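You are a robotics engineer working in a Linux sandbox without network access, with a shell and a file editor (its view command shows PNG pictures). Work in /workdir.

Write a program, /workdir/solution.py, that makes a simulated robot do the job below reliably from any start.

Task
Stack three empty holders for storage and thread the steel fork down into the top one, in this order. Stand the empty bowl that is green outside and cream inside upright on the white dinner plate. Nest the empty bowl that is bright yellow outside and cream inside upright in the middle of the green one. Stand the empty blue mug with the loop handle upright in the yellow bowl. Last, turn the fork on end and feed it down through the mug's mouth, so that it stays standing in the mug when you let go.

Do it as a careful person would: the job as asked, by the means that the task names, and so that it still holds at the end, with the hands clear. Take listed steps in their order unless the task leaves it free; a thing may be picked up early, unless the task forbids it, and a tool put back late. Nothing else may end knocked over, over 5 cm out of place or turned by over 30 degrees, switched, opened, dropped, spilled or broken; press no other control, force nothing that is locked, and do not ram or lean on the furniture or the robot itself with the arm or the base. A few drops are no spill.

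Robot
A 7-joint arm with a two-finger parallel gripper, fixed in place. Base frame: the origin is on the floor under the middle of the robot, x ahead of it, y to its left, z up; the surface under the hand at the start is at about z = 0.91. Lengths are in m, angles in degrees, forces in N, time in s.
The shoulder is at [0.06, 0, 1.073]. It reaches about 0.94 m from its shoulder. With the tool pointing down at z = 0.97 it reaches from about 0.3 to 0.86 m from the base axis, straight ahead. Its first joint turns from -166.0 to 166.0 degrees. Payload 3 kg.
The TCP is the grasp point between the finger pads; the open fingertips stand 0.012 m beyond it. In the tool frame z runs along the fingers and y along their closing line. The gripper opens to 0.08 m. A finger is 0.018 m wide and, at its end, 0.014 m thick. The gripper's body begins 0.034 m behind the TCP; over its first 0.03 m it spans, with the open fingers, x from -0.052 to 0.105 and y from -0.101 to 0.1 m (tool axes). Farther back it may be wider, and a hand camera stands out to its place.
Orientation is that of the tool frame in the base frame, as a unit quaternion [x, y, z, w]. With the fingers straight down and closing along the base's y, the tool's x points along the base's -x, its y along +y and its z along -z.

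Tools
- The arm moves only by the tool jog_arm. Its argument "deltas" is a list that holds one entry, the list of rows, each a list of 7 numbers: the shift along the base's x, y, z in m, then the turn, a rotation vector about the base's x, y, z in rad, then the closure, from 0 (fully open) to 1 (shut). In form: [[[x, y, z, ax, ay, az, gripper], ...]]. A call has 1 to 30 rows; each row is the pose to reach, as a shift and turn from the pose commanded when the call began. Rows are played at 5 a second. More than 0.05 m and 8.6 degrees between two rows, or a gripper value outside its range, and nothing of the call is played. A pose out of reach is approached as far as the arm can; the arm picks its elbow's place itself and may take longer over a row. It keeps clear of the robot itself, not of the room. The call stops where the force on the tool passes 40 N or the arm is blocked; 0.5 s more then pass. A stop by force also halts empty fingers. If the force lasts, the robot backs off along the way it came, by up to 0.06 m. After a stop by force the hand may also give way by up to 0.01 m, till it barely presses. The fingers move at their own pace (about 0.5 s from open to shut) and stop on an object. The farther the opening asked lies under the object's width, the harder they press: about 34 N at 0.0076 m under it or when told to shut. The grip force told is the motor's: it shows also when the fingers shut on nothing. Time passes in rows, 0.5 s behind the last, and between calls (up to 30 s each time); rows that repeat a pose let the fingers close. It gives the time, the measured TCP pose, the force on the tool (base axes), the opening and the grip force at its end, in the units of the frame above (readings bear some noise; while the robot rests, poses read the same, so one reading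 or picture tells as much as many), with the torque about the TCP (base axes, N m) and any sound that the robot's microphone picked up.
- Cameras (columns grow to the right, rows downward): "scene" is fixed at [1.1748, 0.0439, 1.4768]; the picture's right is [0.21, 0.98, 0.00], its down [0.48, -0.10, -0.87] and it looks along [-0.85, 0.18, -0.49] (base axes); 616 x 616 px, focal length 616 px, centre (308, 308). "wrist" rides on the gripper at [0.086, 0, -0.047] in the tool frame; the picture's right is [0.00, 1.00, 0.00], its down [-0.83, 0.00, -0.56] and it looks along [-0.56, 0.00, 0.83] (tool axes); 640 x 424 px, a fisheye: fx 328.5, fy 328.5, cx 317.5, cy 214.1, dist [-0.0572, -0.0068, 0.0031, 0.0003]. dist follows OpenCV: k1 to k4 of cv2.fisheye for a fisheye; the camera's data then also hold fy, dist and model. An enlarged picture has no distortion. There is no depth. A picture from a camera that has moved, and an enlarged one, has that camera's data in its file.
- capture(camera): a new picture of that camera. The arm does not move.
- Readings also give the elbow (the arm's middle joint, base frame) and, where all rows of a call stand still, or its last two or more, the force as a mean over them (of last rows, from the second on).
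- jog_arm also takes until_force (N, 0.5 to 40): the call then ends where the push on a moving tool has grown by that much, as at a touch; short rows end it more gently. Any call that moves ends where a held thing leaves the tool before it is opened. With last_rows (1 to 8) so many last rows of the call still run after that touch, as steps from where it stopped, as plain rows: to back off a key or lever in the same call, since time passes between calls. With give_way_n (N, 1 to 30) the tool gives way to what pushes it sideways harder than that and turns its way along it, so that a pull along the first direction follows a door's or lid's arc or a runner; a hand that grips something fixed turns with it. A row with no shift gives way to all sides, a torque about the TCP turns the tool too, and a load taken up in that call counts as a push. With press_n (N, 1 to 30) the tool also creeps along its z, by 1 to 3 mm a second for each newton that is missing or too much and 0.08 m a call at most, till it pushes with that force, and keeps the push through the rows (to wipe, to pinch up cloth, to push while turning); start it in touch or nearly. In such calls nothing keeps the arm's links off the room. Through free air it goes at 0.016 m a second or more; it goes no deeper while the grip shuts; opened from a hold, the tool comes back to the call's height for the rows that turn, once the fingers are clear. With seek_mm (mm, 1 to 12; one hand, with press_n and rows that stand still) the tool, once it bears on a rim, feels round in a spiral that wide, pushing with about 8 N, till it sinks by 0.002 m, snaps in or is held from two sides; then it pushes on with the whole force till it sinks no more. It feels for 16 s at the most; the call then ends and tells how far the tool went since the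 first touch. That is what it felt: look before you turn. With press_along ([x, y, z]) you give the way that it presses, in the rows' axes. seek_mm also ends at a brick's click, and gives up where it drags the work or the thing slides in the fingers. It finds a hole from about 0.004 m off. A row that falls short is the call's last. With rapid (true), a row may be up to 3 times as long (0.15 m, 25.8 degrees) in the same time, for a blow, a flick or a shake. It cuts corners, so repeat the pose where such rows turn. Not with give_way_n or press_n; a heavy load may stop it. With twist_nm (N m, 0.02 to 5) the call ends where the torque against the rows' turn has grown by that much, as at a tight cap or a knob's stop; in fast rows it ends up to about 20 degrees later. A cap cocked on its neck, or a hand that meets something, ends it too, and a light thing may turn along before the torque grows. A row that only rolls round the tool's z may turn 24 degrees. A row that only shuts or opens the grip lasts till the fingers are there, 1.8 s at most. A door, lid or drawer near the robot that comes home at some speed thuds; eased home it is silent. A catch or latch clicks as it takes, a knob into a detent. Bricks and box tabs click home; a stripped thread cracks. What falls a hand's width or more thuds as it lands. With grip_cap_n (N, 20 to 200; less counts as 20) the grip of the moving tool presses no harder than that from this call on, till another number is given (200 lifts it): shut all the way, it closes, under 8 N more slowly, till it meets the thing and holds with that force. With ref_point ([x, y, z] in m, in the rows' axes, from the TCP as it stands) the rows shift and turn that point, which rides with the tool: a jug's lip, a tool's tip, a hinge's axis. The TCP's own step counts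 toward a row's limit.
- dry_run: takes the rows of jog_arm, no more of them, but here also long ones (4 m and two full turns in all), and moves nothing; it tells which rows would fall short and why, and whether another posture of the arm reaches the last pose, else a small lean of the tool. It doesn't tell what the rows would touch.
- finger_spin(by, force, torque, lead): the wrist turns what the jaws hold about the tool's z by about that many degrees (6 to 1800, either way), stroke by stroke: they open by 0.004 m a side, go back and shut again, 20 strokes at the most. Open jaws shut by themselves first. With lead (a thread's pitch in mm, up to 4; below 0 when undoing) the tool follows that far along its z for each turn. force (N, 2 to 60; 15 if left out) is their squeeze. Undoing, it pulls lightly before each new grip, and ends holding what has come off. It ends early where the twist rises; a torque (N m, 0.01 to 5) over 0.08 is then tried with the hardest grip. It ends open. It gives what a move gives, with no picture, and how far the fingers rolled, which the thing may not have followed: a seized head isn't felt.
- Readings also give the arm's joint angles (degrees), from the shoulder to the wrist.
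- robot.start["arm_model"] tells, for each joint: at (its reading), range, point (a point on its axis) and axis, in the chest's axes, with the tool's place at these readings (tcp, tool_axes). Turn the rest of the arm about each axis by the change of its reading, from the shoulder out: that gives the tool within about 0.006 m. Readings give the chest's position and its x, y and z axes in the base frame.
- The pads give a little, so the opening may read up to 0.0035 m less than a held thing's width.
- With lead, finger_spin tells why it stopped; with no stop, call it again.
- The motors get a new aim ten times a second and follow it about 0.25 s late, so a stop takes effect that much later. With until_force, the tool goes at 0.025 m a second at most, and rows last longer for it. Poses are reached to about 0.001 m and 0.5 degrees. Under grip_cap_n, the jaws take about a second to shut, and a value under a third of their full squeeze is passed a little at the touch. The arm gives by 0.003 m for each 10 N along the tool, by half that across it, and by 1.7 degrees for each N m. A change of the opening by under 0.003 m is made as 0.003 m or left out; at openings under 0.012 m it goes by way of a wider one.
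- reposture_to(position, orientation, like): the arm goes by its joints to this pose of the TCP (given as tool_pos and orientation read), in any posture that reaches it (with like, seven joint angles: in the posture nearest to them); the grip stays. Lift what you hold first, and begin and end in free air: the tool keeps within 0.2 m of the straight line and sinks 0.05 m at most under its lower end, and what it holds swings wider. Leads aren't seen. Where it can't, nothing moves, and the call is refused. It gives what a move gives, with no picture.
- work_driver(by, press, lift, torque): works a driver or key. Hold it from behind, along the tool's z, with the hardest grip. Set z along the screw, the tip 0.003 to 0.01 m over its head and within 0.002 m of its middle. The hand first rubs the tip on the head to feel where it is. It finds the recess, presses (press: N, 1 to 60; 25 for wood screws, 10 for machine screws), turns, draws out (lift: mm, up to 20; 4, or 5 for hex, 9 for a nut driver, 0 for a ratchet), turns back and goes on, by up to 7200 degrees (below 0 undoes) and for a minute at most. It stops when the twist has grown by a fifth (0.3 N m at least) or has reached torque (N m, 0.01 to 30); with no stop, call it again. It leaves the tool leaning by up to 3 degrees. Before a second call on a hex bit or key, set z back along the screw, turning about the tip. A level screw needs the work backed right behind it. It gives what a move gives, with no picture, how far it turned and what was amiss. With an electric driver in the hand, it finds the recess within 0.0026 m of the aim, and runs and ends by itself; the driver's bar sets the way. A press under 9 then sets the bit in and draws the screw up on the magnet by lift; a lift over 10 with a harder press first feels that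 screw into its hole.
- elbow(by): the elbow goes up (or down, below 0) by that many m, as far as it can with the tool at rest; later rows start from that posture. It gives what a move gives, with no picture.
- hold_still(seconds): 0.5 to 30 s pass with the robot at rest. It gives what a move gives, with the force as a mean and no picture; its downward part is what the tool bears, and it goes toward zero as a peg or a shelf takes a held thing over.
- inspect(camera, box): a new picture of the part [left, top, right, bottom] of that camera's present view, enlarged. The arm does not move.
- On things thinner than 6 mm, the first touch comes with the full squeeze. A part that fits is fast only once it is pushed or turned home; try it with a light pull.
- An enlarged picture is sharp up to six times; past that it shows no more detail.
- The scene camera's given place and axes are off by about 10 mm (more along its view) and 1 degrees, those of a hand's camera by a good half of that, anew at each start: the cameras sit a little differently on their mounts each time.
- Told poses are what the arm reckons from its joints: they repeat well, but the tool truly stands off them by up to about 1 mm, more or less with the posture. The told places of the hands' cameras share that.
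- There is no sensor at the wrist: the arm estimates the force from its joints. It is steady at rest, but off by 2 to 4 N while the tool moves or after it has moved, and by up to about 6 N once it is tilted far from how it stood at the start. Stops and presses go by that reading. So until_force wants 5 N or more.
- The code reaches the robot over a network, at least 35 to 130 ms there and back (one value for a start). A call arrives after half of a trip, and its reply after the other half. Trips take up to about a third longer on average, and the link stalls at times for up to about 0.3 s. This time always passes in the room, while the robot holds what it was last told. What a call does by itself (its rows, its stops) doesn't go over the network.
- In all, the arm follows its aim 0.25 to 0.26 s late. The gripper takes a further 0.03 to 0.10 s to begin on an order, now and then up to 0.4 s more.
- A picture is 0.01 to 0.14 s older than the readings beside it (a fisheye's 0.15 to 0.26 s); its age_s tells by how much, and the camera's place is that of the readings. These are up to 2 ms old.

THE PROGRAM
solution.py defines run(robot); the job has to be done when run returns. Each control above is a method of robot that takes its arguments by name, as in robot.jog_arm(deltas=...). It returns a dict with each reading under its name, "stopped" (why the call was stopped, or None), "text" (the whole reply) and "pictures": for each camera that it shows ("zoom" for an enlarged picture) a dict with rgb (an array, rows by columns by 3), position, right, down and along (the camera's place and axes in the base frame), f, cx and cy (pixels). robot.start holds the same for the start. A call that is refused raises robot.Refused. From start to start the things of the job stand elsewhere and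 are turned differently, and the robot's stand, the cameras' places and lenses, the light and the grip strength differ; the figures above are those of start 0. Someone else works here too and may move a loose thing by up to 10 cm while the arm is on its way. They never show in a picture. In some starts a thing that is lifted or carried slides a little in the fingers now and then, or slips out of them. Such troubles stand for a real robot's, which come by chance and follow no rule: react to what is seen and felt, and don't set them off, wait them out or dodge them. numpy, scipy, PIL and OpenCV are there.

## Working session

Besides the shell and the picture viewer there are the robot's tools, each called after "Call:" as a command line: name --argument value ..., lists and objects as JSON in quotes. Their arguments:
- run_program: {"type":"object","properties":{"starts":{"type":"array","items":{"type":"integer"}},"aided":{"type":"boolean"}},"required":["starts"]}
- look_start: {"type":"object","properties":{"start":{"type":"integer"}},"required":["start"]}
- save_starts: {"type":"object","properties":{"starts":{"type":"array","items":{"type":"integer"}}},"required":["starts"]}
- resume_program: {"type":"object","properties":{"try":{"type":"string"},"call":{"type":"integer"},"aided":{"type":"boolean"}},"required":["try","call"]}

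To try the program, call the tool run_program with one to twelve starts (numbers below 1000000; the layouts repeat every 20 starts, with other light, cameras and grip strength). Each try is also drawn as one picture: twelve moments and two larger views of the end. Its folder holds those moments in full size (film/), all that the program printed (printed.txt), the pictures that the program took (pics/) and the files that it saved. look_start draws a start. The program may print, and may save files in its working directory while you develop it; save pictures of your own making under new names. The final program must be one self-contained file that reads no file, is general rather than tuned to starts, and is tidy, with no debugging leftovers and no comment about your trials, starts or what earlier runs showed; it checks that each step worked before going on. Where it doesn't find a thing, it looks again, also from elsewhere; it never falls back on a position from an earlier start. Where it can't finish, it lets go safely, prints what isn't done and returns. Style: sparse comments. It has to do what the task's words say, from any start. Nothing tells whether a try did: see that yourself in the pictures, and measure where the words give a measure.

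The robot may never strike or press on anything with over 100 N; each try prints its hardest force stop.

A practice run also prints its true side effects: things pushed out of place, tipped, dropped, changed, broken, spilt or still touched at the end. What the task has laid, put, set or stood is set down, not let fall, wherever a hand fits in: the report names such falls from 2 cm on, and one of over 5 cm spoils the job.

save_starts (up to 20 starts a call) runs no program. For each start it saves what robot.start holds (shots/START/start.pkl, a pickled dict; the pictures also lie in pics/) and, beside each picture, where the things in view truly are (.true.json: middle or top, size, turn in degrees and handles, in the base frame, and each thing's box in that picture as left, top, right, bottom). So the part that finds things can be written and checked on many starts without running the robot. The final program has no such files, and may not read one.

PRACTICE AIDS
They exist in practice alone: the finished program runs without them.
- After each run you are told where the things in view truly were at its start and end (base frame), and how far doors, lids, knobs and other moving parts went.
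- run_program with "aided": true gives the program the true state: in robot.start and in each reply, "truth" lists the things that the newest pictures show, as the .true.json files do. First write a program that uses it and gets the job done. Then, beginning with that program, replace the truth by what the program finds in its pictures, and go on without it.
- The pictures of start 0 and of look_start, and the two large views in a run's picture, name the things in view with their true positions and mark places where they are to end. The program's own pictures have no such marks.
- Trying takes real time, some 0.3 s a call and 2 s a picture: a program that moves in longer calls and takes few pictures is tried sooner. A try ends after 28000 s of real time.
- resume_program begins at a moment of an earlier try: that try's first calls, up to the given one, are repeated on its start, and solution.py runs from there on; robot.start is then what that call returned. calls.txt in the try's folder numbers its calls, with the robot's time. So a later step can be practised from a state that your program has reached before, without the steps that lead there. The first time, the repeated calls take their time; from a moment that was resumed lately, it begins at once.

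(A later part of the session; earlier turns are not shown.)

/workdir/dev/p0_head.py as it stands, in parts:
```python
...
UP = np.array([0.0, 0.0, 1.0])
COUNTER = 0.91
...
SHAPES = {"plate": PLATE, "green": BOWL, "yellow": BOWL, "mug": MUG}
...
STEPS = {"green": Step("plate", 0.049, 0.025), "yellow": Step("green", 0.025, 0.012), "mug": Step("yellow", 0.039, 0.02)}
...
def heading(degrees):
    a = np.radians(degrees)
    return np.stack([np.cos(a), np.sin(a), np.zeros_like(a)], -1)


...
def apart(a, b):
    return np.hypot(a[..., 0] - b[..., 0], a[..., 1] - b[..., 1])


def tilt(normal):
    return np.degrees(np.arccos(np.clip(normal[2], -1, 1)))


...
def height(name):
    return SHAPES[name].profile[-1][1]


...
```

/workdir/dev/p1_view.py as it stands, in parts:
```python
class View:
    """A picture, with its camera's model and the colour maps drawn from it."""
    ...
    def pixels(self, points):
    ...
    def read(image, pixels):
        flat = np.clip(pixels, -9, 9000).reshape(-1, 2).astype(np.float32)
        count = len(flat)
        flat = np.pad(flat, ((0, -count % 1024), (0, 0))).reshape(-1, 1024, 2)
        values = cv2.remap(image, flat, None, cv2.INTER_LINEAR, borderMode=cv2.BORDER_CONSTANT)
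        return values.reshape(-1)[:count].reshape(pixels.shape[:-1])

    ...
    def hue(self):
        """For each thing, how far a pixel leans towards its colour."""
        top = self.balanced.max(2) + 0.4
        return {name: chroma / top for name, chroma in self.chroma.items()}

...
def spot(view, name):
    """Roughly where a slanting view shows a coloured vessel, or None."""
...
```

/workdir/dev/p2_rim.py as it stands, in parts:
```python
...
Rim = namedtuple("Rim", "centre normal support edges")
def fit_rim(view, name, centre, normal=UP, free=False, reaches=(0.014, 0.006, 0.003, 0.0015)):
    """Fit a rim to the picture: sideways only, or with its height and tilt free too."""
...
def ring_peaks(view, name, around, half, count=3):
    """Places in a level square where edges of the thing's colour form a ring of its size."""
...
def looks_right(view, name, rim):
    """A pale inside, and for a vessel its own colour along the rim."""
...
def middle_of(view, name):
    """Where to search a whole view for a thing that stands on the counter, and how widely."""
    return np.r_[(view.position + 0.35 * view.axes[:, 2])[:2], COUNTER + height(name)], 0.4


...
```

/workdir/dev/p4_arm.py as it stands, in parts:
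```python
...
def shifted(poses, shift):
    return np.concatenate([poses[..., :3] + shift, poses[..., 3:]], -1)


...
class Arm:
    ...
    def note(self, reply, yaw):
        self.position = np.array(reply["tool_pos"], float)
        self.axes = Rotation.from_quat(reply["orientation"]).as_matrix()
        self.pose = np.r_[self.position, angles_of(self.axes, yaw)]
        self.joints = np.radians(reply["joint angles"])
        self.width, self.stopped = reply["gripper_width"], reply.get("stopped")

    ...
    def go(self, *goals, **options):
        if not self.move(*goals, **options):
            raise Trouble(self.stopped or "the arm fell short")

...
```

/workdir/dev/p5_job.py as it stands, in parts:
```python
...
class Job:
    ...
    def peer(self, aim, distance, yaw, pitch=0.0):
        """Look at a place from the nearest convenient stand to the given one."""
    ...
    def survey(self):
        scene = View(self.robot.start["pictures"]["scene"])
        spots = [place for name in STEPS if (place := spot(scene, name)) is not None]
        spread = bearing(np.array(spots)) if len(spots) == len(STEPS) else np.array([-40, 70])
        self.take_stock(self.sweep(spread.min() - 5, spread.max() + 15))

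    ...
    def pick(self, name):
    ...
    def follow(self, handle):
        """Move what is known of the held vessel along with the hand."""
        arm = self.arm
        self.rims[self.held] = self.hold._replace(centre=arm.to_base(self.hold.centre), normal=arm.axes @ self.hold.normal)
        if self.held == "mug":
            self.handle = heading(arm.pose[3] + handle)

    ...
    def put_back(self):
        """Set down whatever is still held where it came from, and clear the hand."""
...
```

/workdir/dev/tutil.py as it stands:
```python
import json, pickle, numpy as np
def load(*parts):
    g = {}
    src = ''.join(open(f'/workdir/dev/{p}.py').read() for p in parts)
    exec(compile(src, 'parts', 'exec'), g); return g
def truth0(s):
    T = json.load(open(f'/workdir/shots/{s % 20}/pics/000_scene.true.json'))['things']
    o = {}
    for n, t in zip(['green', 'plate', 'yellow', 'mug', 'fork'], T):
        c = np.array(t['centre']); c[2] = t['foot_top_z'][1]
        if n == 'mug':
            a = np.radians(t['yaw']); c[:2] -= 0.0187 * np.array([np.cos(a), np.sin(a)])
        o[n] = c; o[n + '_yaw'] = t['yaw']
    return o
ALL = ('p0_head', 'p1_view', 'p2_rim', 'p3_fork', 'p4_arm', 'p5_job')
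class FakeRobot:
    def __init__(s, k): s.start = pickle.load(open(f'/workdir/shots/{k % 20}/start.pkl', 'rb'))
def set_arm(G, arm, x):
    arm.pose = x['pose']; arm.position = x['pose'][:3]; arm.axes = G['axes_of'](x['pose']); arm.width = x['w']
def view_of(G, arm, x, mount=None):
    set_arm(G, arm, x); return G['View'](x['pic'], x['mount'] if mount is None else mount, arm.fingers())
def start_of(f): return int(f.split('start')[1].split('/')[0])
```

Call:
resume_program --try "015_start4" --call 136

```text
start 4: the program ran to its end; ended at 297 s after 0 calls; force stops 0; side effects: fork is still touched; picture: runs/016_start4/film.png
truly, at the start (base frame, m): cereal bowl middle [0.39, 0.546, 0.944], turned -132.0 degrees; dinner plate middle [0.493, 0.288, 0.922], turned -45.0 degrees; cereal bowl middle [0.622, 0.079, 0.944], turned 137.0 degrees; mug middle [0.205, 0.427, 0.957], turned 91.0 degrees; fork middle [0.059, 0.607, 0.921], turned -107.0 degrees
truly, at the end (base frame, m): cereal bowl middle [0.492, 0.288, 0.95], turned 23.0 degrees; dinner plate middle [0.493, 0.288, 0.922], turned -45.0 degrees; cereal bowl middle [0.492, 0.285, 0.975], turned 21.0 degrees; mug middle [0.491, 0.297, 1.001], turned 98.0 degrees; fork middle [0.059, 0.606, 1.102], turned -106.0 degrees; cheese bowl middle [0.311, 0.75, 0.946], turned -45.0 degrees; top worktop unit drawer middle [0.027, 0.833, 0.78], slid to 0.0 (shut 0.0, open 0.475); oven dish middle [0.156, 1.047, 0.94], turned 43.0 degrees
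truly, parts that move: top worktop unit drawer slides from 0 (shut) to 475 (open) mm: 0 at the start, 0 to 0 on the way, 0 at the end; second worktop unit drawer slides from 0 (shut) to 475 (open) mm: 0 at the start, 0 to 0 on the way, 0 at the end
['stopped', 'text', 't', 'tool_pos', 'orientation', 'contact_force', 'moment', 'gripper_width', 'gripper_force', 'joint angles', 'elbow', 'out of reach, approached as far as the arm can', "joints allow a turn about the tool's z of", 'chest position', 'chest axes', 'pictures', 'arm_model']
t: 296.7
tool_pos: [0.0766, 0.6659, 1.1073]
orientation: [-0.585, 0.782, -0.13, -0.173]
contact_force: [1.8, -0.4, -1.0]
moment: [0.13, 0.01, -0.03]
gripper_width: 0.0096
gripper_force: 33.3
joint angles: [77.9, 59.0, 36.2, 22.4, -22.1, 125.9, 21.4]
elbow: [0.076, 0.309, 1.1791]
out of reach, approached as far as the arm can: row 7 (row 7: the arm is stretched; short by 0.01 m and 0.0 degrees)
joints allow a turn about the tool's z of: [100.0, -230.0]
chest position: [-0.0001, 0.0, 1.0728]
chest axes: [[1.0, 0.0, 0.0], [0.0, 1.0, 0.0], [0.0, 0.0, 1.0]]
```

Call:
resume_program --try "015_start7" --call 47

```text
start 7: the program ran to its end; ended at 121 s after 0 calls; force stops 0; side effects: none; picture: runs/017_start7/film.png
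truly, at the start (base frame, m): cereal bowl middle [0.412, 0.53, 0.944], turned -49.0 degrees; dinner plate middle [0.528, 0.252, 0.922], turned -45.0 degrees; cereal bowl middle [0.658, 0.017, 0.944], turned -48.0 degrees; mug middle [0.304, 0.382, 0.957], turned -88.0 degrees; fork middle [0.139, 0.507, 0.921], turned 60.0 degrees
truly, at the end (base frame, m): cereal bowl middle [0.53, 0.254, 0.95], turned -134.0 degrees; dinner plate middle [0.528, 0.252, 0.922], turned -45.0 degrees; cereal bowl middle [0.658, 0.017, 0.944], turned -48.0 degrees; mug middle [0.304, 0.382, 0.957], turned -88.0 degrees; fork middle [0.139, 0.507, 0.921], turned 60.0 degrees
['stopped', 'text', 't', 'tool_pos', 'orientation', 'contact_force', 'moment', 'gripper_width', 'gripper_force', 'joint angles', 'elbow', 'out of reach, approached as far as the arm can', "joints allow a turn about the tool's z of", 'chest position', 'chest axes', 'pictures', 'arm_model']
t: 120.6
tool_pos: [-0.1075, 0.5185, 1.2631]
orientation: [-0.587, 0.81, -0.002, 0.0]
contact_force: [-1.7, -0.4, -1.0]
moment: [0.07, -0.32, 0.14]
gripper_width: 0.0205
gripper_force: 0.0
joint angles: [149.1, -2.3, -40.2, 92.2, -1.5, 89.8, 37.2]
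elbow: [0.044, 0.0719, 1.3909]
out of reach, approached as far as the arm can: row 25 (row 25: the arm would meet the robot's body; short by 0.018 m and 1.0 degrees)
joints allow a turn about the tool's z of: [0.0, -240.0]
chest position: [-0.0001, 0.0001, 1.0729]
chest axes: [[1.0, 0.0001, 0.0], [-0.0001, 1.0, 0.0], [0.0, 0.0, 1.0]]
```

Call:
resume_program --try "015_start2" --call 118

```text
start 2: the program ran to its end; ended at 265 s after 0 calls; force stops 0; side effects: fork is still touched; picture: runs/018_start2/film.png
truly, at the start (base frame, m): cereal bowl middle [0.361, 0.632, 0.944], turned -133.0 degrees; dinner plate middle [0.457, 0.303, 0.922], turned -43.0 degrees; cereal bowl middle [0.627, 0.097, 0.944], turned 4.0 degrees; mug middle [0.18, 0.545, 0.957], turned 133.0 degrees; fork middle [0.173, 0.774, 0.921], turned -32.0 degrees
truly, at the end (base frame, m): cereal bowl middle [0.46, 0.304, 0.95], turned 137.0 degrees; dinner plate middle [0.458, 0.303, 0.922], turned -43.0 degrees; cereal bowl middle [0.463, 0.304, 0.975], turned -15.0 degrees; mug middle [0.455, 0.312, 1.002], turned 135.0 degrees; fork middle [0.142, 0.657, 1.155], turned -34.0 degrees; cheese bowl middle [0.311, 0.82, 0.946], turned -45.0 degrees; silicone spatula middle [0.255, 0.955, 0.916], turned 48.0 degrees; top worktop unit drawer middle [0.027, 0.904, 0.78], slid to 0.0 (shut 0.0, open 0.475)
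truly, parts that move: top worktop unit drawer slides from 0 (shut) to 475 (open) mm: 0 at the start, 0 to 0 on the way, 0 at the end; second worktop unit drawer slides from 0 (shut) to 475 (open) mm: 0 at the start, 0 to 0 on the way, 0 at the end
['stopped', 'text', 't', 'tool_pos', 'orientation', 'contact_force', 'moment', 'gripper_width', 'gripper_force', 'joint angles', 'elbow', 'out of reach, approached as far as the arm can', "joints allow a turn about the tool's z of", 'chest position', 'chest axes', 'pictures', 'arm_model']
t: 265.1
tool_pos: [0.0887, 0.6922, 1.1598]
orientation: [0.936, -0.278, 0.207, 0.061]
contact_force: [-0.7, -0.5, -0.2]
moment: [0.05, -0.1, 0.06]
gripper_width: 0.0096
gripper_force: 40.9
joint angles: [90.1, 53.0, 16.8, 24.4, -35.1, 118.4, -57.6]
elbow: [0.0361, 0.3, 1.1999]
out of reach, approached as far as the arm can: row 9 (row 9: the arm is stretched; short by 0.01 m and 0.0 degrees)
joints allow a turn about the tool's z of: [180.0, -150.0]
chest position: [0.0002, -0.0001, 1.0729]
chest axes: [[1.0, 0.0, 0.0], [0.0, 1.0, 0.0], [0.0, 0.0, 1.0]]
```

```bash
cd /workdir; cat dev/t12.py dev/t13.py; python - <<'E'
import pickle,numpy as np,cv2
ims=[]
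for r,ns in (('015_start3',(24,27,45)),('015_start4',(67,94,114))):
    L=pickle.load(open(f'runs/{r}/log.pkl','rb'))
    ims.append(np.hstack([e['pic']['rgb'] for e in L if e['n'] in ns]))
cv2.imwrite('/tmp/a.png',cv2.resize(np.vstack(ims),None,fx=.8,fy=.8,interpolation=cv2.INTER_AREA)[...,::-1])
E
```

```text
import sys, glob, time, os; sys.path.insert(0, 'dev')
from tutil import *
G = load(*ALL); globals().update(G)
f = sys.argv[1]; L = pickle.load(open(f + '/log.pkl', 'rb')); j = Job(FakeRobot(start_of(f + '/'))); ims = []
for x in L:
    if x['n'] not in [int(a) for a in sys.argv[2:]]: continue
    v = view_of(G, j.arm, x); n = x['held']; im = v.rgb.copy()
    first = [y for y in L if y['held'] == n and y['n'] <= x['n']]
    c, nn = x['hold']; c = j.arm.to_base(c); nn = j.arm.axes @ nn
    im[v.sight < 0.5] //= 2
    for p in v.pixels(circle(c, nn, SHAPES[n].seam, RIM_ANGLES)): cv2.circle(im, tuple(p.round().astype(int).tolist()), 1, (255, 0, 0), -1)
    r = fit_rim(v, n, c, nn, free=True)
    for p in r.edges.pixels: cv2.circle(im, tuple(p.round().astype(int).tolist()), 1, (0, 0, 255), -1)
    ims.append(im)
cv2.imwrite('/tmp/a.png', np.vstack([np.hstack(ims[k:k + 2]) for k in range(0, len(ims), 2)])[..., ::-1])
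import sys, glob, time, os; sys.path.insert(0, 'dev')
from tutil import *
from scipy.optimize import minimize
G = load(*ALL); globals().update(G)
def true_rim(n, t):
    c = np.array(t['centre'], float)
    if n == 'mug': c -= 0.0187 * heading(t['yaw'])
    c[2] += height(n) / 2; return c
ims = []
for f in sys.argv[1:]:
  L = pickle.load(open(f + '/log.pkl', 'rb')); j = Job(FakeRobot(start_of(f + '/')))
  for x in L:
    n = x['held']
    if n not in STEPS: continue
    v = view_of(G, j.arm, x); arm = j.arm; side = np.sign(-x['hold'][0][1])
    g = rim_grasp(n, Rim(np.zeros(3), UP, 0, 0), 0, side); A = axes_of(g); c0, n0 = -g[:3] @ A, UP @ A
    def placed(p):
        R = arm.axes @ Rotation.from_rotvec([p[0], p[1], 0], degrees=True).as_matrix()
        return Rim(arm.position + R @ (c0 + 0.001 * p[2] * UP), R @ n0, 0, 0)
    t0 = time.time()
    o = minimize(lambda p: -wall_match(v, n, placed(p))[1] + 4 * p @ p, np.zeros(3), method='Nelder-Mead', options=dict(initial_simplex=np.vstack([np.zeros(3), 4 * np.eye(3)]), xatol=0.2, fatol=5))
    r = placed(o.x); t = x['truth'][n]
    print(x['n'], n, np.round(o.x, 1), f'share {wall_match(v, n, r)[0]:.2f} gain {-o.fun - wall_match(v, n, placed(np.zeros(3)))[1]:.0f} of {-o.fun:.0f} tilt {tilt(r.normal):.1f}/{t["tilt"]} e', np.round((r.centre - true_rim(n, t)) * 1000), 'nominal', np.round((placed(np.zeros(3)).centre - true_rim(n, t)) * 1000), f'{tilt(placed(np.zeros(3)).normal):.1f}', o.nfev, round(time.time() - t0, 2))
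    if x['n'] in (24, 53, 122, 56):
        im = v.rgb.copy(); im[..., 0] = np.where(v.tint[n] > 0.5, 120, im[..., 0])
        cv2.polylines(im, [cv2.convexHull(v.pixels(solid(n, r, 0)).astype(np.int32)), v.pixels(circle(r.centre, r.normal, SHAPES[n].seam, RIM_ANGLES)).astype(np.int32)], True, (255, 0, 0)); ims.append(im)
if len(ims) == 4: cv2.imwrite('/tmp/a.png', np.vstack([np.hstack(ims[k:k + 2]) for k in range(0, len(ims), 2)])[..., ::-1])
```

View /tmp/a.png

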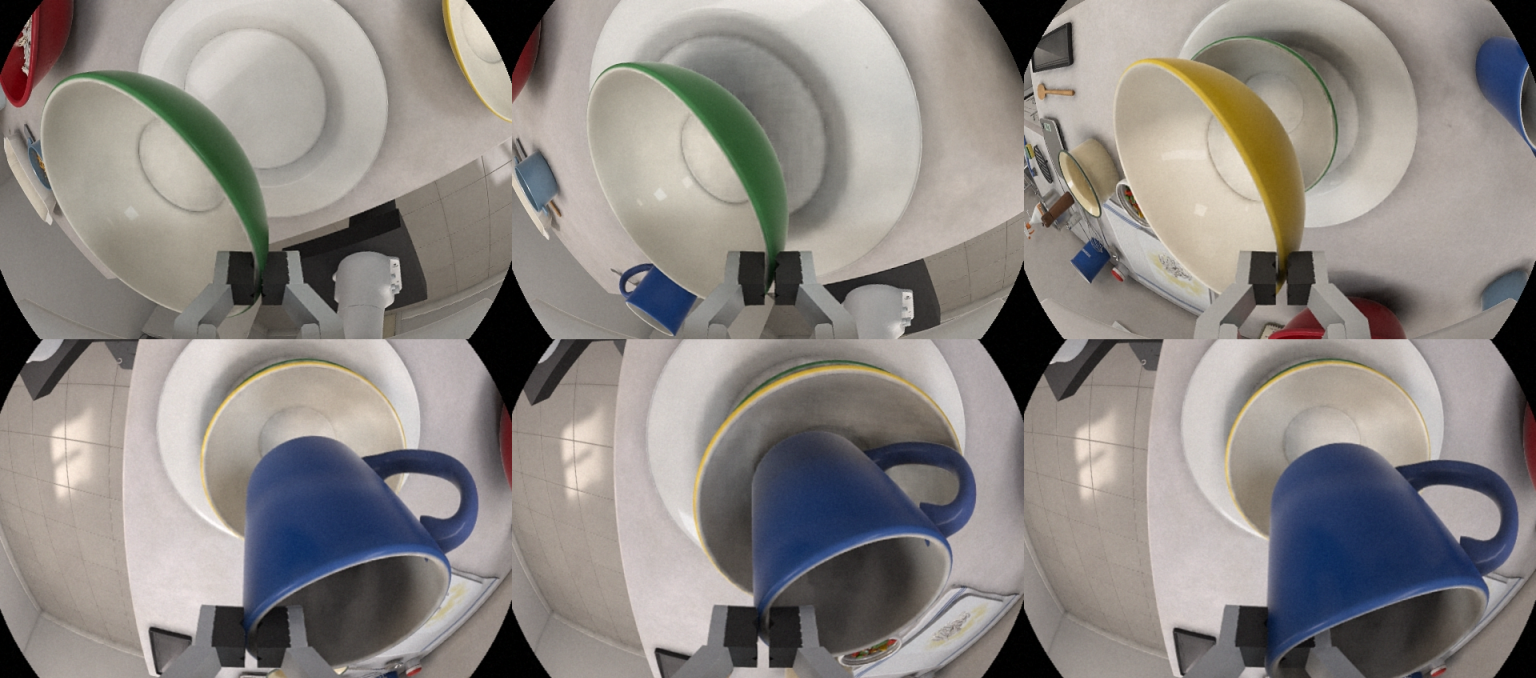

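```bash
cd /workdir; cat > /tmp/exp.py <<'E'

def run(robot):
    np.set_printoptions(precision=4, suppress=True, linewidth=200)
    import pickle
    j = Job(robot); arm = j.arm; LOG = []
    def truth(name):
        o = robot.capture(camera="wrist"); T = o['truth']
        ts = [t for t in T if t['name'] == ('mug' if name == 'mug' else 'cereal bowl')]
        t = min(ts, key=lambda t: apart(np.array(t['centre']), j.rims[name].centre))
        c = np.array(t['centre'], float)
        if name == 'mug': c -= 0.0187 * heading(t['yaw'])
        c[2] += height(name) / 2
        LOG.append(dict(name=name, pic=dict(o['pictures']['wrist']), t=t, pose=arm.pose, w=arm.width, hold=None if j.hold is None else tuple(j.hold[:2]), held=j.held))
        return c, t
    T = robot.start['truth']
    for n, t in zip(['green', 'plate', 'yellow', 'mug'], T):
        c = np.array(t['centre'], float); c[2] += height(n) / 2
        if n == 'mug': c -= 0.0187 * heading(t['yaw']); j.handle = heading(t['yaw'])
        j.rims[n] = Rim(c, UP, 1, None)
    for name, bite, lean, wall in [('green', .008, 19, .0725), ('green', .012, 19, .0725), ('green', .016, 22, .073), ('green', .020, 25, .0735), ('mug', .016, 0, .0368), ('mug', .022, 0, .0368)]:
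        SHAPES[name] = SHAPES[name]._replace(bite=bite, lean=lean, wall=wall)
        try:
            j.pick(name)
        except Trouble as e:
            print(name, bite, 'trouble', e, arm.width); j.put_back(); continue
        c0, t0 = truth(name); low = arm.pose
        arm.go(shifted(arm.pose, 0.06 * UP), step=0.015)
        c, t = truth(name); j.follow(0)
        print(name, bite, lean, 'w', arm.width, 'closed: tilt', t0['tilt'], 'lifted: tilt', t['tilt'], 'est-true', np.round((j.rims[name].centre - c) * 1000), 'in tool', np.round(arm.axes.T @ (j.rims[name].centre - c) * 1000))
        j.put_back(); j.rims[name] = Rim(truth(name)[0], UP, 1, None)
    print('joints', np.degrees(arm.joints))
    for b in (-30, 80, 20):
        j.peer(0.62 * heading(b) + COUNTER * UP, 0.45, b + 100, 0)
        print('joints', np.degrees(arm.joints).round(0), arm.pose)
        o = robot.elbow(by=0.2); arm.note(o, arm.pose[3]); print('  after elbow', np.degrees(arm.joints).round(0), arm.pose, o['t'], o['stopped'], o['text'][-200:].replace('\n', ' | '))
    pickle.dump(LOG, open('log.pkl', 'wb'))
E
cat dev/p0_head.py dev/p1_view.py dev/p2_rim.py dev/p3_fork.py dev/p4_arm.py dev/p5_job.py /tmp/exp.py > solution.py; python - <<'E'
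import pickle,numpy as np
np.set_printoptions(precision=3,suppress=True)
s=pickle.load(open('/workdir/shots/0/start.pkl','rb'))
m=s['arm_model']
for k,v in m.items(): print(k, np.array(v) if not isinstance(v,str) else v)
E
```

```text
at [81.47 -3.36  4.37 84.99  0.26 98.32 85.79]
range [[-164.  164.]
 [ -99.   99.]
 [-164.  164.]
 [   6.  174.]
 [-164.  164.]
 [ -33.  179.]
 [-209.  119.]]
point [[ 0.06   0.     0.   ]
 [ 0.06   0.     0.   ]
 [ 0.057 -0.018  0.316]
 [ 0.063  0.064  0.32 ]
 [ 0.089  0.431  0.458]
 [ 0.089  0.431  0.458]
 [ 0.096  0.519  0.351]]
axis [[ 0.     0.     1.   ]
 [-0.989  0.148  0.   ]
 [-0.009 -0.058  0.998]
 [-0.997  0.073 -0.004]
 [ 0.071  0.987  0.145]
 [-0.997  0.072  0.   ]
 [-0.     0.001 -1.   ]]
slides [False False False False False False False]
tcp [0.096 0.519 0.251]
tool_axes [[-1.    -0.001  0.   ]
 [-0.001  1.     0.001]
 [-0.     0.001 -1.   ]]
```

Call:
run_program --starts '[0]' --aided true

```text
start 0: the program ran to its end; ended at 129 s after 69 calls; force stops 0; side effects: none; picture: runs/019_start0/film.png
truly, at the start (base frame, m): cereal bowl middle [0.386, 0.482, 0.944], turned 161.0 degrees; dinner plate middle [0.528, 0.252, 0.922], turned -45.0 degrees; cereal bowl middle [0.686, 0.12, 0.944], turned -45.0 degrees; mug middle [0.203, 0.384, 0.957], turned 134.0 degrees; fork middle [0.191, 0.536, 0.921], turned -137.0 degrees
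truly, at the end (base frame, m): cereal bowl middle [0.386, 0.482, 0.944], turned 161.0 degrees; dinner plate middle [0.528, 0.252, 0.922], turned -45.0 degrees; cereal bowl middle [0.686, 0.12, 0.944], turned -45.0 degrees; mug middle [0.201, 0.383, 0.957], turned 122.0 degrees; fork middle [0.191, 0.536, 0.921], turned -137.0 degrees; ramekin middle [0.817, 0.216, 0.939], turned -45.0 degrees; chip bowl middle [0.94, 0.092, 0.953], turned -45.0 degrees
green 0.008 trouble stopped in row 4: the force on the tool changed by as much as was asked; the commanded pose now lies on the row's line, as far along as the tool got 0.0353
green 0.012 trouble stopped in row 3: the force on the tool changed by as much as was asked; the commanded pose now lies on the row's line, as far along as the tool got 0.0353
green 0.016 trouble stopped in row 2: the force on the tool changed by as much as was asked; the commanded pose now lies on the row's line, as far along as the tool got 0.0353
green 0.02 trouble stopped in row 5: the force on the tool changed by as much as was asked; the commanded pose now lies on the row's line, as far along as the tool got 0.0353
mug 0.016 0 w 0.0042 closed: tilt 1 lifted: tilt 2 est-true [-2.  1.  1.] in tool [-0.  2. -1.]
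mug 0.022 0 w 0.007 closed: tilt 4 lifted: tilt 4 est-true [ 3.  2. -4.] in tool [-3. -1.  4.]
joints [ 67.9 -24.8   4.1 144.4   2.4  60.5  11.2]
joints [   5.   21.  -63.   74.   19.   96. -129.] [ 0.5069 -0.4176  1.268  74.7945  0.0267  0.4125]
  after elbow [  -1.   18.  -53.   74.   14.   95. -126.] [ 0.5076 -0.4175  1.2686 74.7948 -0.0429  0.3214] 111.9 None .1, -126.1] | elbow: [0.2019, -0.0681, 1.3589] | out of reach, approached as far as the arm can: row 1 | chest position: [0.0001, -0.0, 1.073] | chest axes: [[1.0, 0.0, 0.0], [0.0, 1.0, 0.0], [0.0, 0.0, 1.0]]
joints [ 64.  12.  13.  74.  -3.  94. -93.] [  0.2191   0.5911   1.2678 169.7871  -0.2079  -0.2487]
  after elbow [ 64.  12.  13.  74.  -3.  94. -93.] [  0.2191   0.591    1.2679 169.7871  -0.2079  -0.2487] 122.8 None , 94.5, -93.3] | elbow: [0.108, 0.1402, 1.364] | out of reach, approached as far as the arm can: row 1 | chest position: [0.0001, -0.0, 1.073] | chest axes: [[1.0, 0.0, 0.0], [0.0, 1.0, 0.0], [0.0, 0.0, 1.0]]
joints [  28.   10.  -19.   78.    3.   93. -116.] [  0.6468   0.1199   1.268  125.3318  -0.2563  -0.0034]
  after elbow [  28.   10.  -19.   78.    3.   93. -116.] [  0.6467   0.12     1.268  125.3318  -0.2563  -0.0034] 129.2 None 93.4, -115.8] | elbow: [0.188, 0.0379, 1.3709] | out of reach, approached as far as the arm can: row 1 | chest position: [0.0001, -0.0, 1.073] | chest axes: [[1.0, 0.0, 0.0], [0.0, 1.0, 0.0], [0.0, 0.0, 1.0]]
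```

View /workdir/runs/019_start0/film.png

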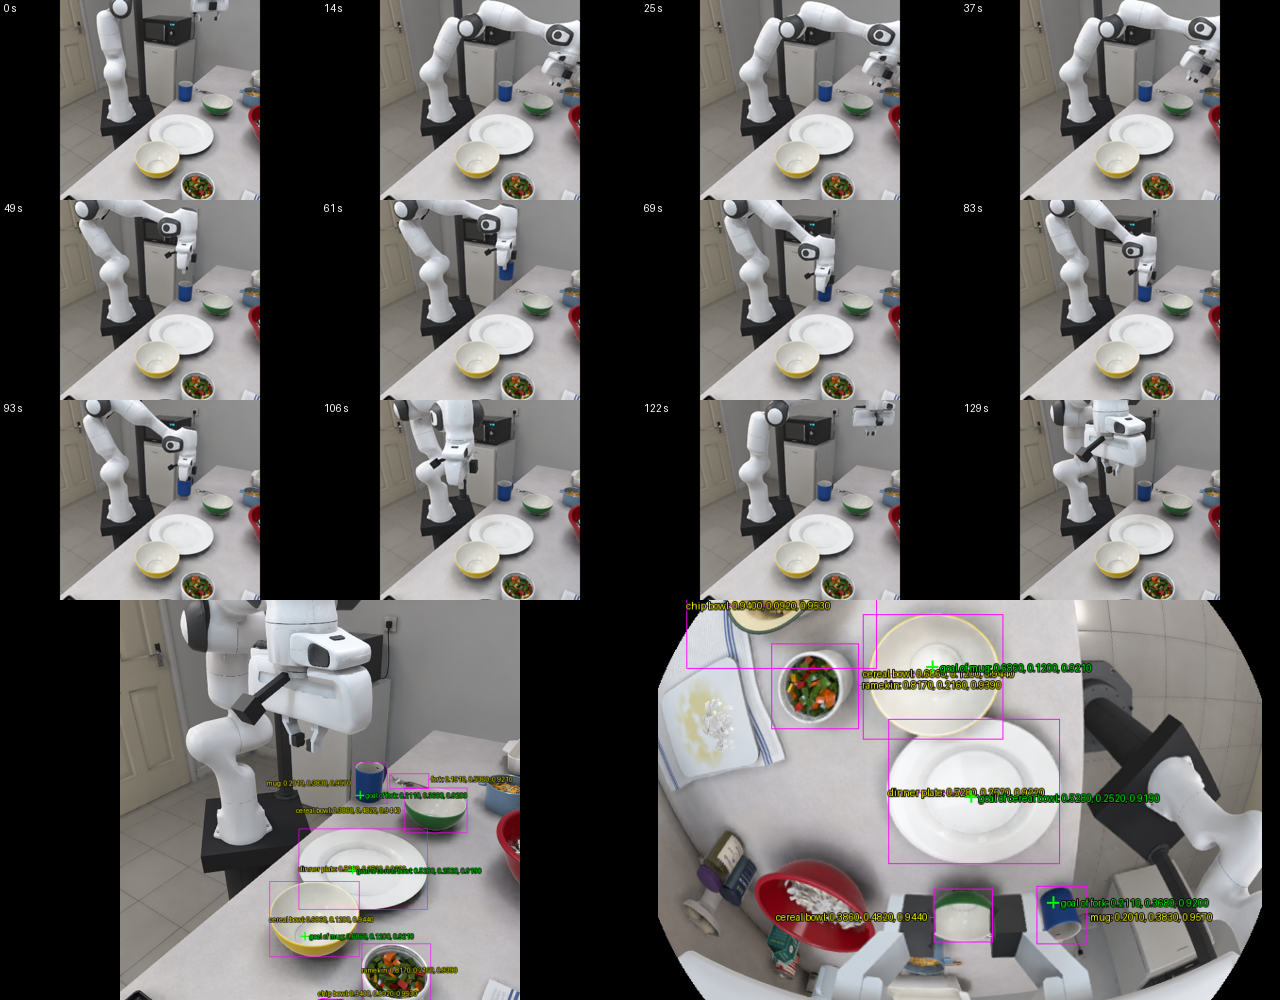

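```bash
cd /workdir; python - <<'E'
s=open('/tmp/exp.py').read()
a=s.index("    T = robot.start['truth']"); b=s.index("    for name, bite")
s=s[:a]+"    j.survey()\n"+s[b:]
a=s.index("    print('joints', np.degrees(arm.joints))"); b=s.index("    pickle.dump")
s=s[:a]+s[b:]
s=s.replace("('mug', .016, 0, .0368), ('mug', .022, 0, .0368)","('mug', .016, 0, .0368), ('mug', .019, 0, .0368)")
open('/tmp/exp.py','w').write(s)
E
cat dev/p0_head.py dev/p1_view.py dev/p2_rim.py dev/p3_fork.py dev/p4_arm.py dev/p5_job.py /tmp/exp.py > solution.py
```

```text
(no output)
```

Call:
run_program --starts '[0]' --aided true

```text
start 0: the program ran to its end; ended at 225 s after 103 calls; force stops 0; side effects: none; picture: runs/020_start0/film.png
truly, at the start (base frame, m): cereal bowl middle [0.386, 0.482, 0.944], turned 161.0 degrees; dinner plate middle [0.528, 0.252, 0.922], turned -45.0 degrees; cereal bowl middle [0.686, 0.12, 0.944], turned -45.0 degrees; mug middle [0.203, 0.384, 0.957], turned 134.0 degrees; fork middle [0.191, 0.536, 0.921], turned -137.0 degrees
truly, at the end (base frame, m): cereal bowl middle [0.383, 0.493, 0.944], turned 160.0 degrees; dinner plate middle [0.528, 0.252, 0.922], turned -45.0 degrees; cereal bowl middle [0.686, 0.12, 0.944], turned -45.0 degrees; mug middle [0.204, 0.385, 0.957], turned 135.0 degrees; fork middle [0.191, 0.536, 0.921], turned -137.0 degrees; cheese bowl middle [0.346, 0.714, 0.946], turned -45.0 degrees
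green 0.008 19 w 0.0038 closed: tilt 2 lifted: tilt 1 est-true [-3.  0.  0.] in tool [-3.  1. -0.]
green 0.012 19 w 0.0098 closed: tilt 1 lifted: tilt 2 est-true [ 2. -2. -4.] in tool [1. 4. 3.]
green 0.016 22 w 0.0115 closed: tilt 3 lifted: tilt 3 est-true [-1. -5. -5.] in tool [-1.  6.  2.]
green 0.02 trouble the fingers missed the green bowl 0.0123
mug 0.016 0 w 0.0059 closed: tilt 0 lifted: tilt 1 est-true [-1. -0.  1.] in tool [ 1. -1. -1.]
mug 0.019 0 w 0.0046 closed: tilt 0 lifted: tilt 1 est-true [ 0. -0.  0.] in tool [-0. -0. -0.]
```

```bash
cd /workdir; cat dev/t7.py; python - <<'E'
import pickle,numpy as np,cv2
L=pickle.load(open(f'runs/015_start7/log.pkl','rb'))[:6]
ims=[e['pic']['rgb'] for e in L]
cv2.imwrite('/tmp/a.png',cv2.resize(np.vstack([np.hstack(ims[:3]),np.hstack(ims[3:])]),None,fx=.8,fy=.8,interpolation=cv2.INTER_AREA)[...,::-1])
E
```

```text
import sys, glob, time; sys.path.insert(0, 'dev')
from tutil import *
G = load(*ALL); globals().update(G)
for f in sorted(sum((glob.glob(f'runs/{p}/log.pkl') for p in sys.argv[1:]), []), key=start_of):
    s = start_of(f); T = truth0(s); L = [x for x in pickle.load(open(f, 'rb')) if 'sweep' in x['by'] and 'seek' not in x['by'] and 'seek_fork' not in x['by']]
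    j = Job(FakeRobot(s)); V = [view_of(G, j.arm, x, np.zeros(6)) for x in L]
    t0 = time.time(); j.take_stock(V)
    out = f'{s:3d} {len(V)} m {np.round(j.mount[:3] * 1000)} {np.round(np.degrees(j.mount[3:]), 1)}'
    for n in SHAPES:
        r = j.rims.get(n); out += f' | {n[0]} ' + ('none' if r is None else f'{r.support:.2f} {apart(r.centre, T[n]) * 1000:.1f} {(r.centre - T[n])[2] * 1000:.0f}')
    out += f' h {wrap(bearing(j.handle) - T["mug_yaw"]):.0f}'
    k = j.fork; out += ' fork ' + ('none' if k is None else f'{k.score:.2f} {apart(k.origin, T["fork"]) * 1000:.0f} {wrap(bearing(k.axes[:, 0]) - T["fork_yaw"]):.0f}')
    print(out, f'{time.time() - t0:.0f}s', flush=True)
```

View /tmp/a.png

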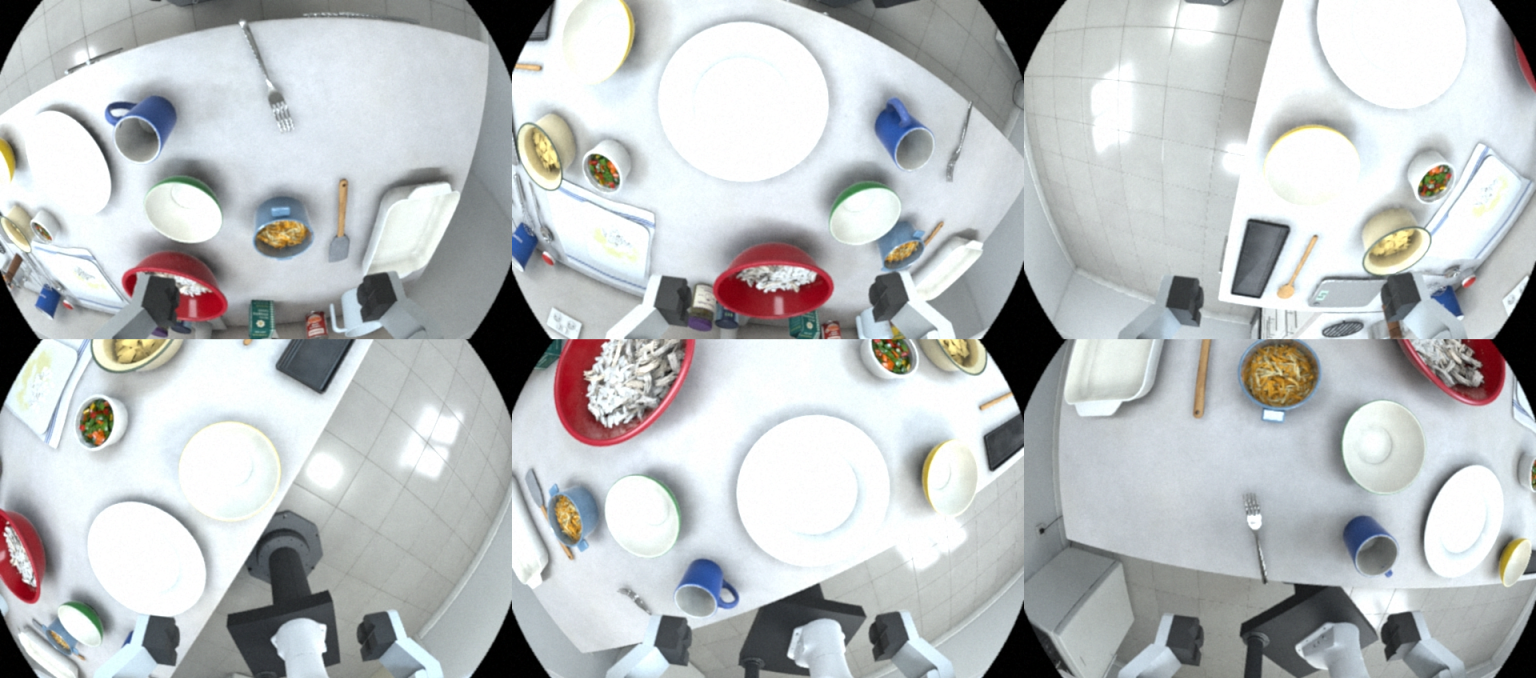

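```bash
cd /workdir; cat > dev/t14.py <<'E'
import sys, glob, time; sys.path.insert(0, 'dev')
from tutil import *
G = load(*ALL); globals().update(G)
f = sys.argv[1]; name = sys.argv[2]; s = start_of(f + '/'); T = truth0(s)
L = pickle.load(open(f + '/log.pkl', 'rb')); j = Job(FakeRobot(s)); mount = L[-1]['mount']
for x in L[:int(sys.argv[3]) if len(sys.argv) > 3 else 6]:
    v = view_of(G, j.arm, x, mount); c, half = middle_of(v, name)
    sp = spot(v, name) if name != 'plate' else None
    print(x['n'], 'white', (v.rgb.min(2) > 250).mean().round(2), 'spot', None if sp is None else round(apart(sp, T[name]), 3))
    for p in ring_peaks(v, name, c, half):
        r = fit_rim(v, name, p, free=True, reaches=(0.008, 0.004, 0.002, 0.0015))
        if not r: print('    peak', round(apart(p, T[name]), 3), 'no fit'); continue
        lines = r.edges.pixels[:, None] + np.array([-4.0, 0, 1, 2, 3])[:, None] * r.edges.normals[:, None]
        hues = {o: v.read(h, lines) for o, h in v.hue.items()}
        gains = {o: round(float(np.percentile(h[:, 1:].max(1) - np.maximum(h[:, 0], 0), 75)), 3) for o, h in hues.items()} if len(lines) else 0
        print('    peak', round(apart(p, T[name]), 3), 'fit', np.round((r.centre - T[name]) * 1000), f'tilt {tilt(r.normal):.0f} sup {r.support:.2f} n {len(r.edges.angles)}', gains, looks_right(v, name, r) if len(lines) else '')
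E
python dev/t14.py runs/015_start7 yellow; python - <<'E'
import sys; sys.path.insert(0,'dev')
from tutil import *
G = load(*ALL); globals().update(G)
for s in range(60):
    st=pickle.load(open(f'shots/{s}/start.pkl','rb')); T=truth0(s)
    v=View(st['pictures']['scene']); w=st['pictures']['wrist']['rgb']
    r=[spot(v,n) for n in STEPS]
    print(s, [None if p is None else int(1000*apart(p,T[n])) for p,n in zip(r,STEPS)], int(np.median(w)), end=' ; ')
E
```

```text
2 white 0.08 spot None
    peak 0.596 fit [-61. 607. -20.] tilt 10 sup 0.74 n 56 {'green': -0.034, 'yellow': 0.054, 'mug': -0.031} False
    peak 0.582 fit [-83. 575.   8.] tilt 9 sup 0.75 n 45 {'green': -0.034, 'yellow': 0.053, 'mug': -0.039} False
    peak 0.611 fit [-99. 589.  21.] tilt 5 sup 0.75 n 52 {'green': -0.033, 'yellow': 0.048, 'mug': -0.03} False
4 white 0.19 spot None
    peak 0.554 fit [-40. 539.   8.] tilt 6 sup 0.64 n 77 {'green': -0.022, 'yellow': 0.044, 'mug': -0.016} False
    peak 0.555 fit [-44. 516.  31.] tilt 2 sup 0.60 n 72 {'green': -0.027, 'yellow': 0.045, 'mug': -0.011} False
    peak 0.648 fit [-53. 646.   8.] tilt 11 sup 0.55 n 66 {'green': -0.005, 'yellow': 0.043, 'mug': -0.029} False
6 white 0.22 spot None
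    peak 0.001 fit [ 2.  0. -1.] tilt 1 sup 0.50 n 60 {'green': 0.039, 'yellow': 0.285, 'mug': -0.086} True
    peak 0.231 fit [220. -44.   4.] tilt 7 sup 0.28 n 34 {'green': 0.003, 'yellow': 0.22, 'mug': -0.001} True
    peak 0.285 fit [215. 204.  -9.] tilt 3 sup 0.34 n 41 {'green': 0.045, 'yellow': 0.116, 'mug': -0.051} False
9 white 0.14 spot None
    peak 0.001 fit [-1.  1. -2.] tilt 3 sup 0.93 n 112 {'green': 0.014, 'yellow': 0.082, 'mug': -0.038} False
    peak 0.243 fit [ 154. -180.   29.] tilt 18 sup 0.34 n 21 {'green': 0.007, 'yellow': 0.001, 'mug': -0.001} False
    peak 0.373 fit [-475.  -26.  -90.] tilt 26 sup 0.49 n 59 {'green': -0.007, 'yellow': -0.034, 'mug': 0.011} False
11 white 0.19 spot 0.004
    peak 0.566 fit [ 13. 559.  13.] tilt 2 sup 0.56 n 44 {'green': -0.003, 'yellow': 0.022, 'mug': -0.004} False
    peak 0.748 fit [-296.  679.    3.] tilt 4 sup 0.49 n 59 {'green': -0.012, 'yellow': 0.073, 'mug': -0.002} False
    peak 0.571 fit [-33. 563.  17.] tilt 9 sup 0.39 n 47 {'green': -0.002, 'yellow': 0.028, 'mug': -0.008} False
13 white 0.04 spot 0.004
    peak 0.58 fit [-546.  193.  -33.] tilt 10 sup 0.47 n 57 {'green': 0.011, 'yellow': -0.005, 'mug': 0.008} False
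    peak 0.594 fit [-151.  627.  137.] tilt 20 sup 0.60 n 35 {'green': -0.025, 'yellow': 0.025, 'mug': -0.033} False
    peak 0.609 fit [-219.  658.  234.] tilt 32 sup 0.48 n 23 {'green': -0.023, 'yellow': 0.032, 'mug': -0.046} False
0 [28, 20, 33] 154 ; 1 [36, 54, 25] 153 ; 2 [32, 39, 24] 153 ; 3 [8, 2, 12] 119 ; 4 [40, 72, 35] 150 ; 5 [8, 19, 16] 169 ; 6 [4, 5, 10] 146 ; 7 [20, 23, 19] 218 ; 8 [18, 30, 12] 137 ; 9 [10, 9, 8] 190 ; 10 [21, 23, 16] 131 ; 11 [17, 22, 11] 150 ; 12 [63, 116, 58] 156 ; 13 [36, 9, 30] 176 ; 14 [5, 5, 8] 134 ; 15 [16, 3, 23] 149 ; 16 [11, 31, 8] 176 ; 17 [33, 25, 29] 171 ; 18 [32, 73, 38] 145 ; 19 [14, 27, 10] 146 ; 20 [13, 11, 6] 151 ; 21 [20, 17, 6] 163 ; 22 [37, 85, 44] 163 ; 23 [13, 22, 14] 152 ; 24 [50, 100, 50] 132 ; 25 [22, 23, 20] 153 ; 26 [12, 22, 9] 169 ; 27 [50, 61, 80] 147 ; 28 [13, 23, 12] 121 ; 29 [65, 32, 88] 131 ; 30 [12, 51, 22] 173 ; 31 [11, 7, 7] 165 ; 32 [27, 55, 12] 162 ; 33 [13, 41, 13] 153 ; 34 [8, 37, 30] 150 ; 35 [34, 51, 27] 138 ; 36 [11, 13, 6] 144 ; 37 [4, 18, 2] 155 ; 38 [12, 16, 12] 144 ; 39 [30, 25, 16] 125 ; 40 [31, 60, 32] 175 ; 41 [31, 63, 24] 172 ; 42 [42, 77, 42] 148 ; 43 [29, 32, 33] 159 ; 44 [5, 22, 4] 138 ; 45 [17, 23, 22] 146 ; 46 [25, 48, 28] 151 ; 47 [8, 7, 6] 147 ; 48 [50, 91, 86] 168 ; 49 [31, 57, 40] 145 ; 50 [19, 10, 18] 150 ; 51 [18, 12, 11] 143 ; 52 [17, 62, 29] 159 ; 53 [36, 19, 36] 163 ; 54 [17, 35, 31] 141 ; 55 [41, 89, 54] 141 ; 56 [26, 14, 33] 156 ; 57 [61, 42, 92] 170 ; 58 [14, 21, 16] 165 ; 59 [32, 25, 38] 158 ; 
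```

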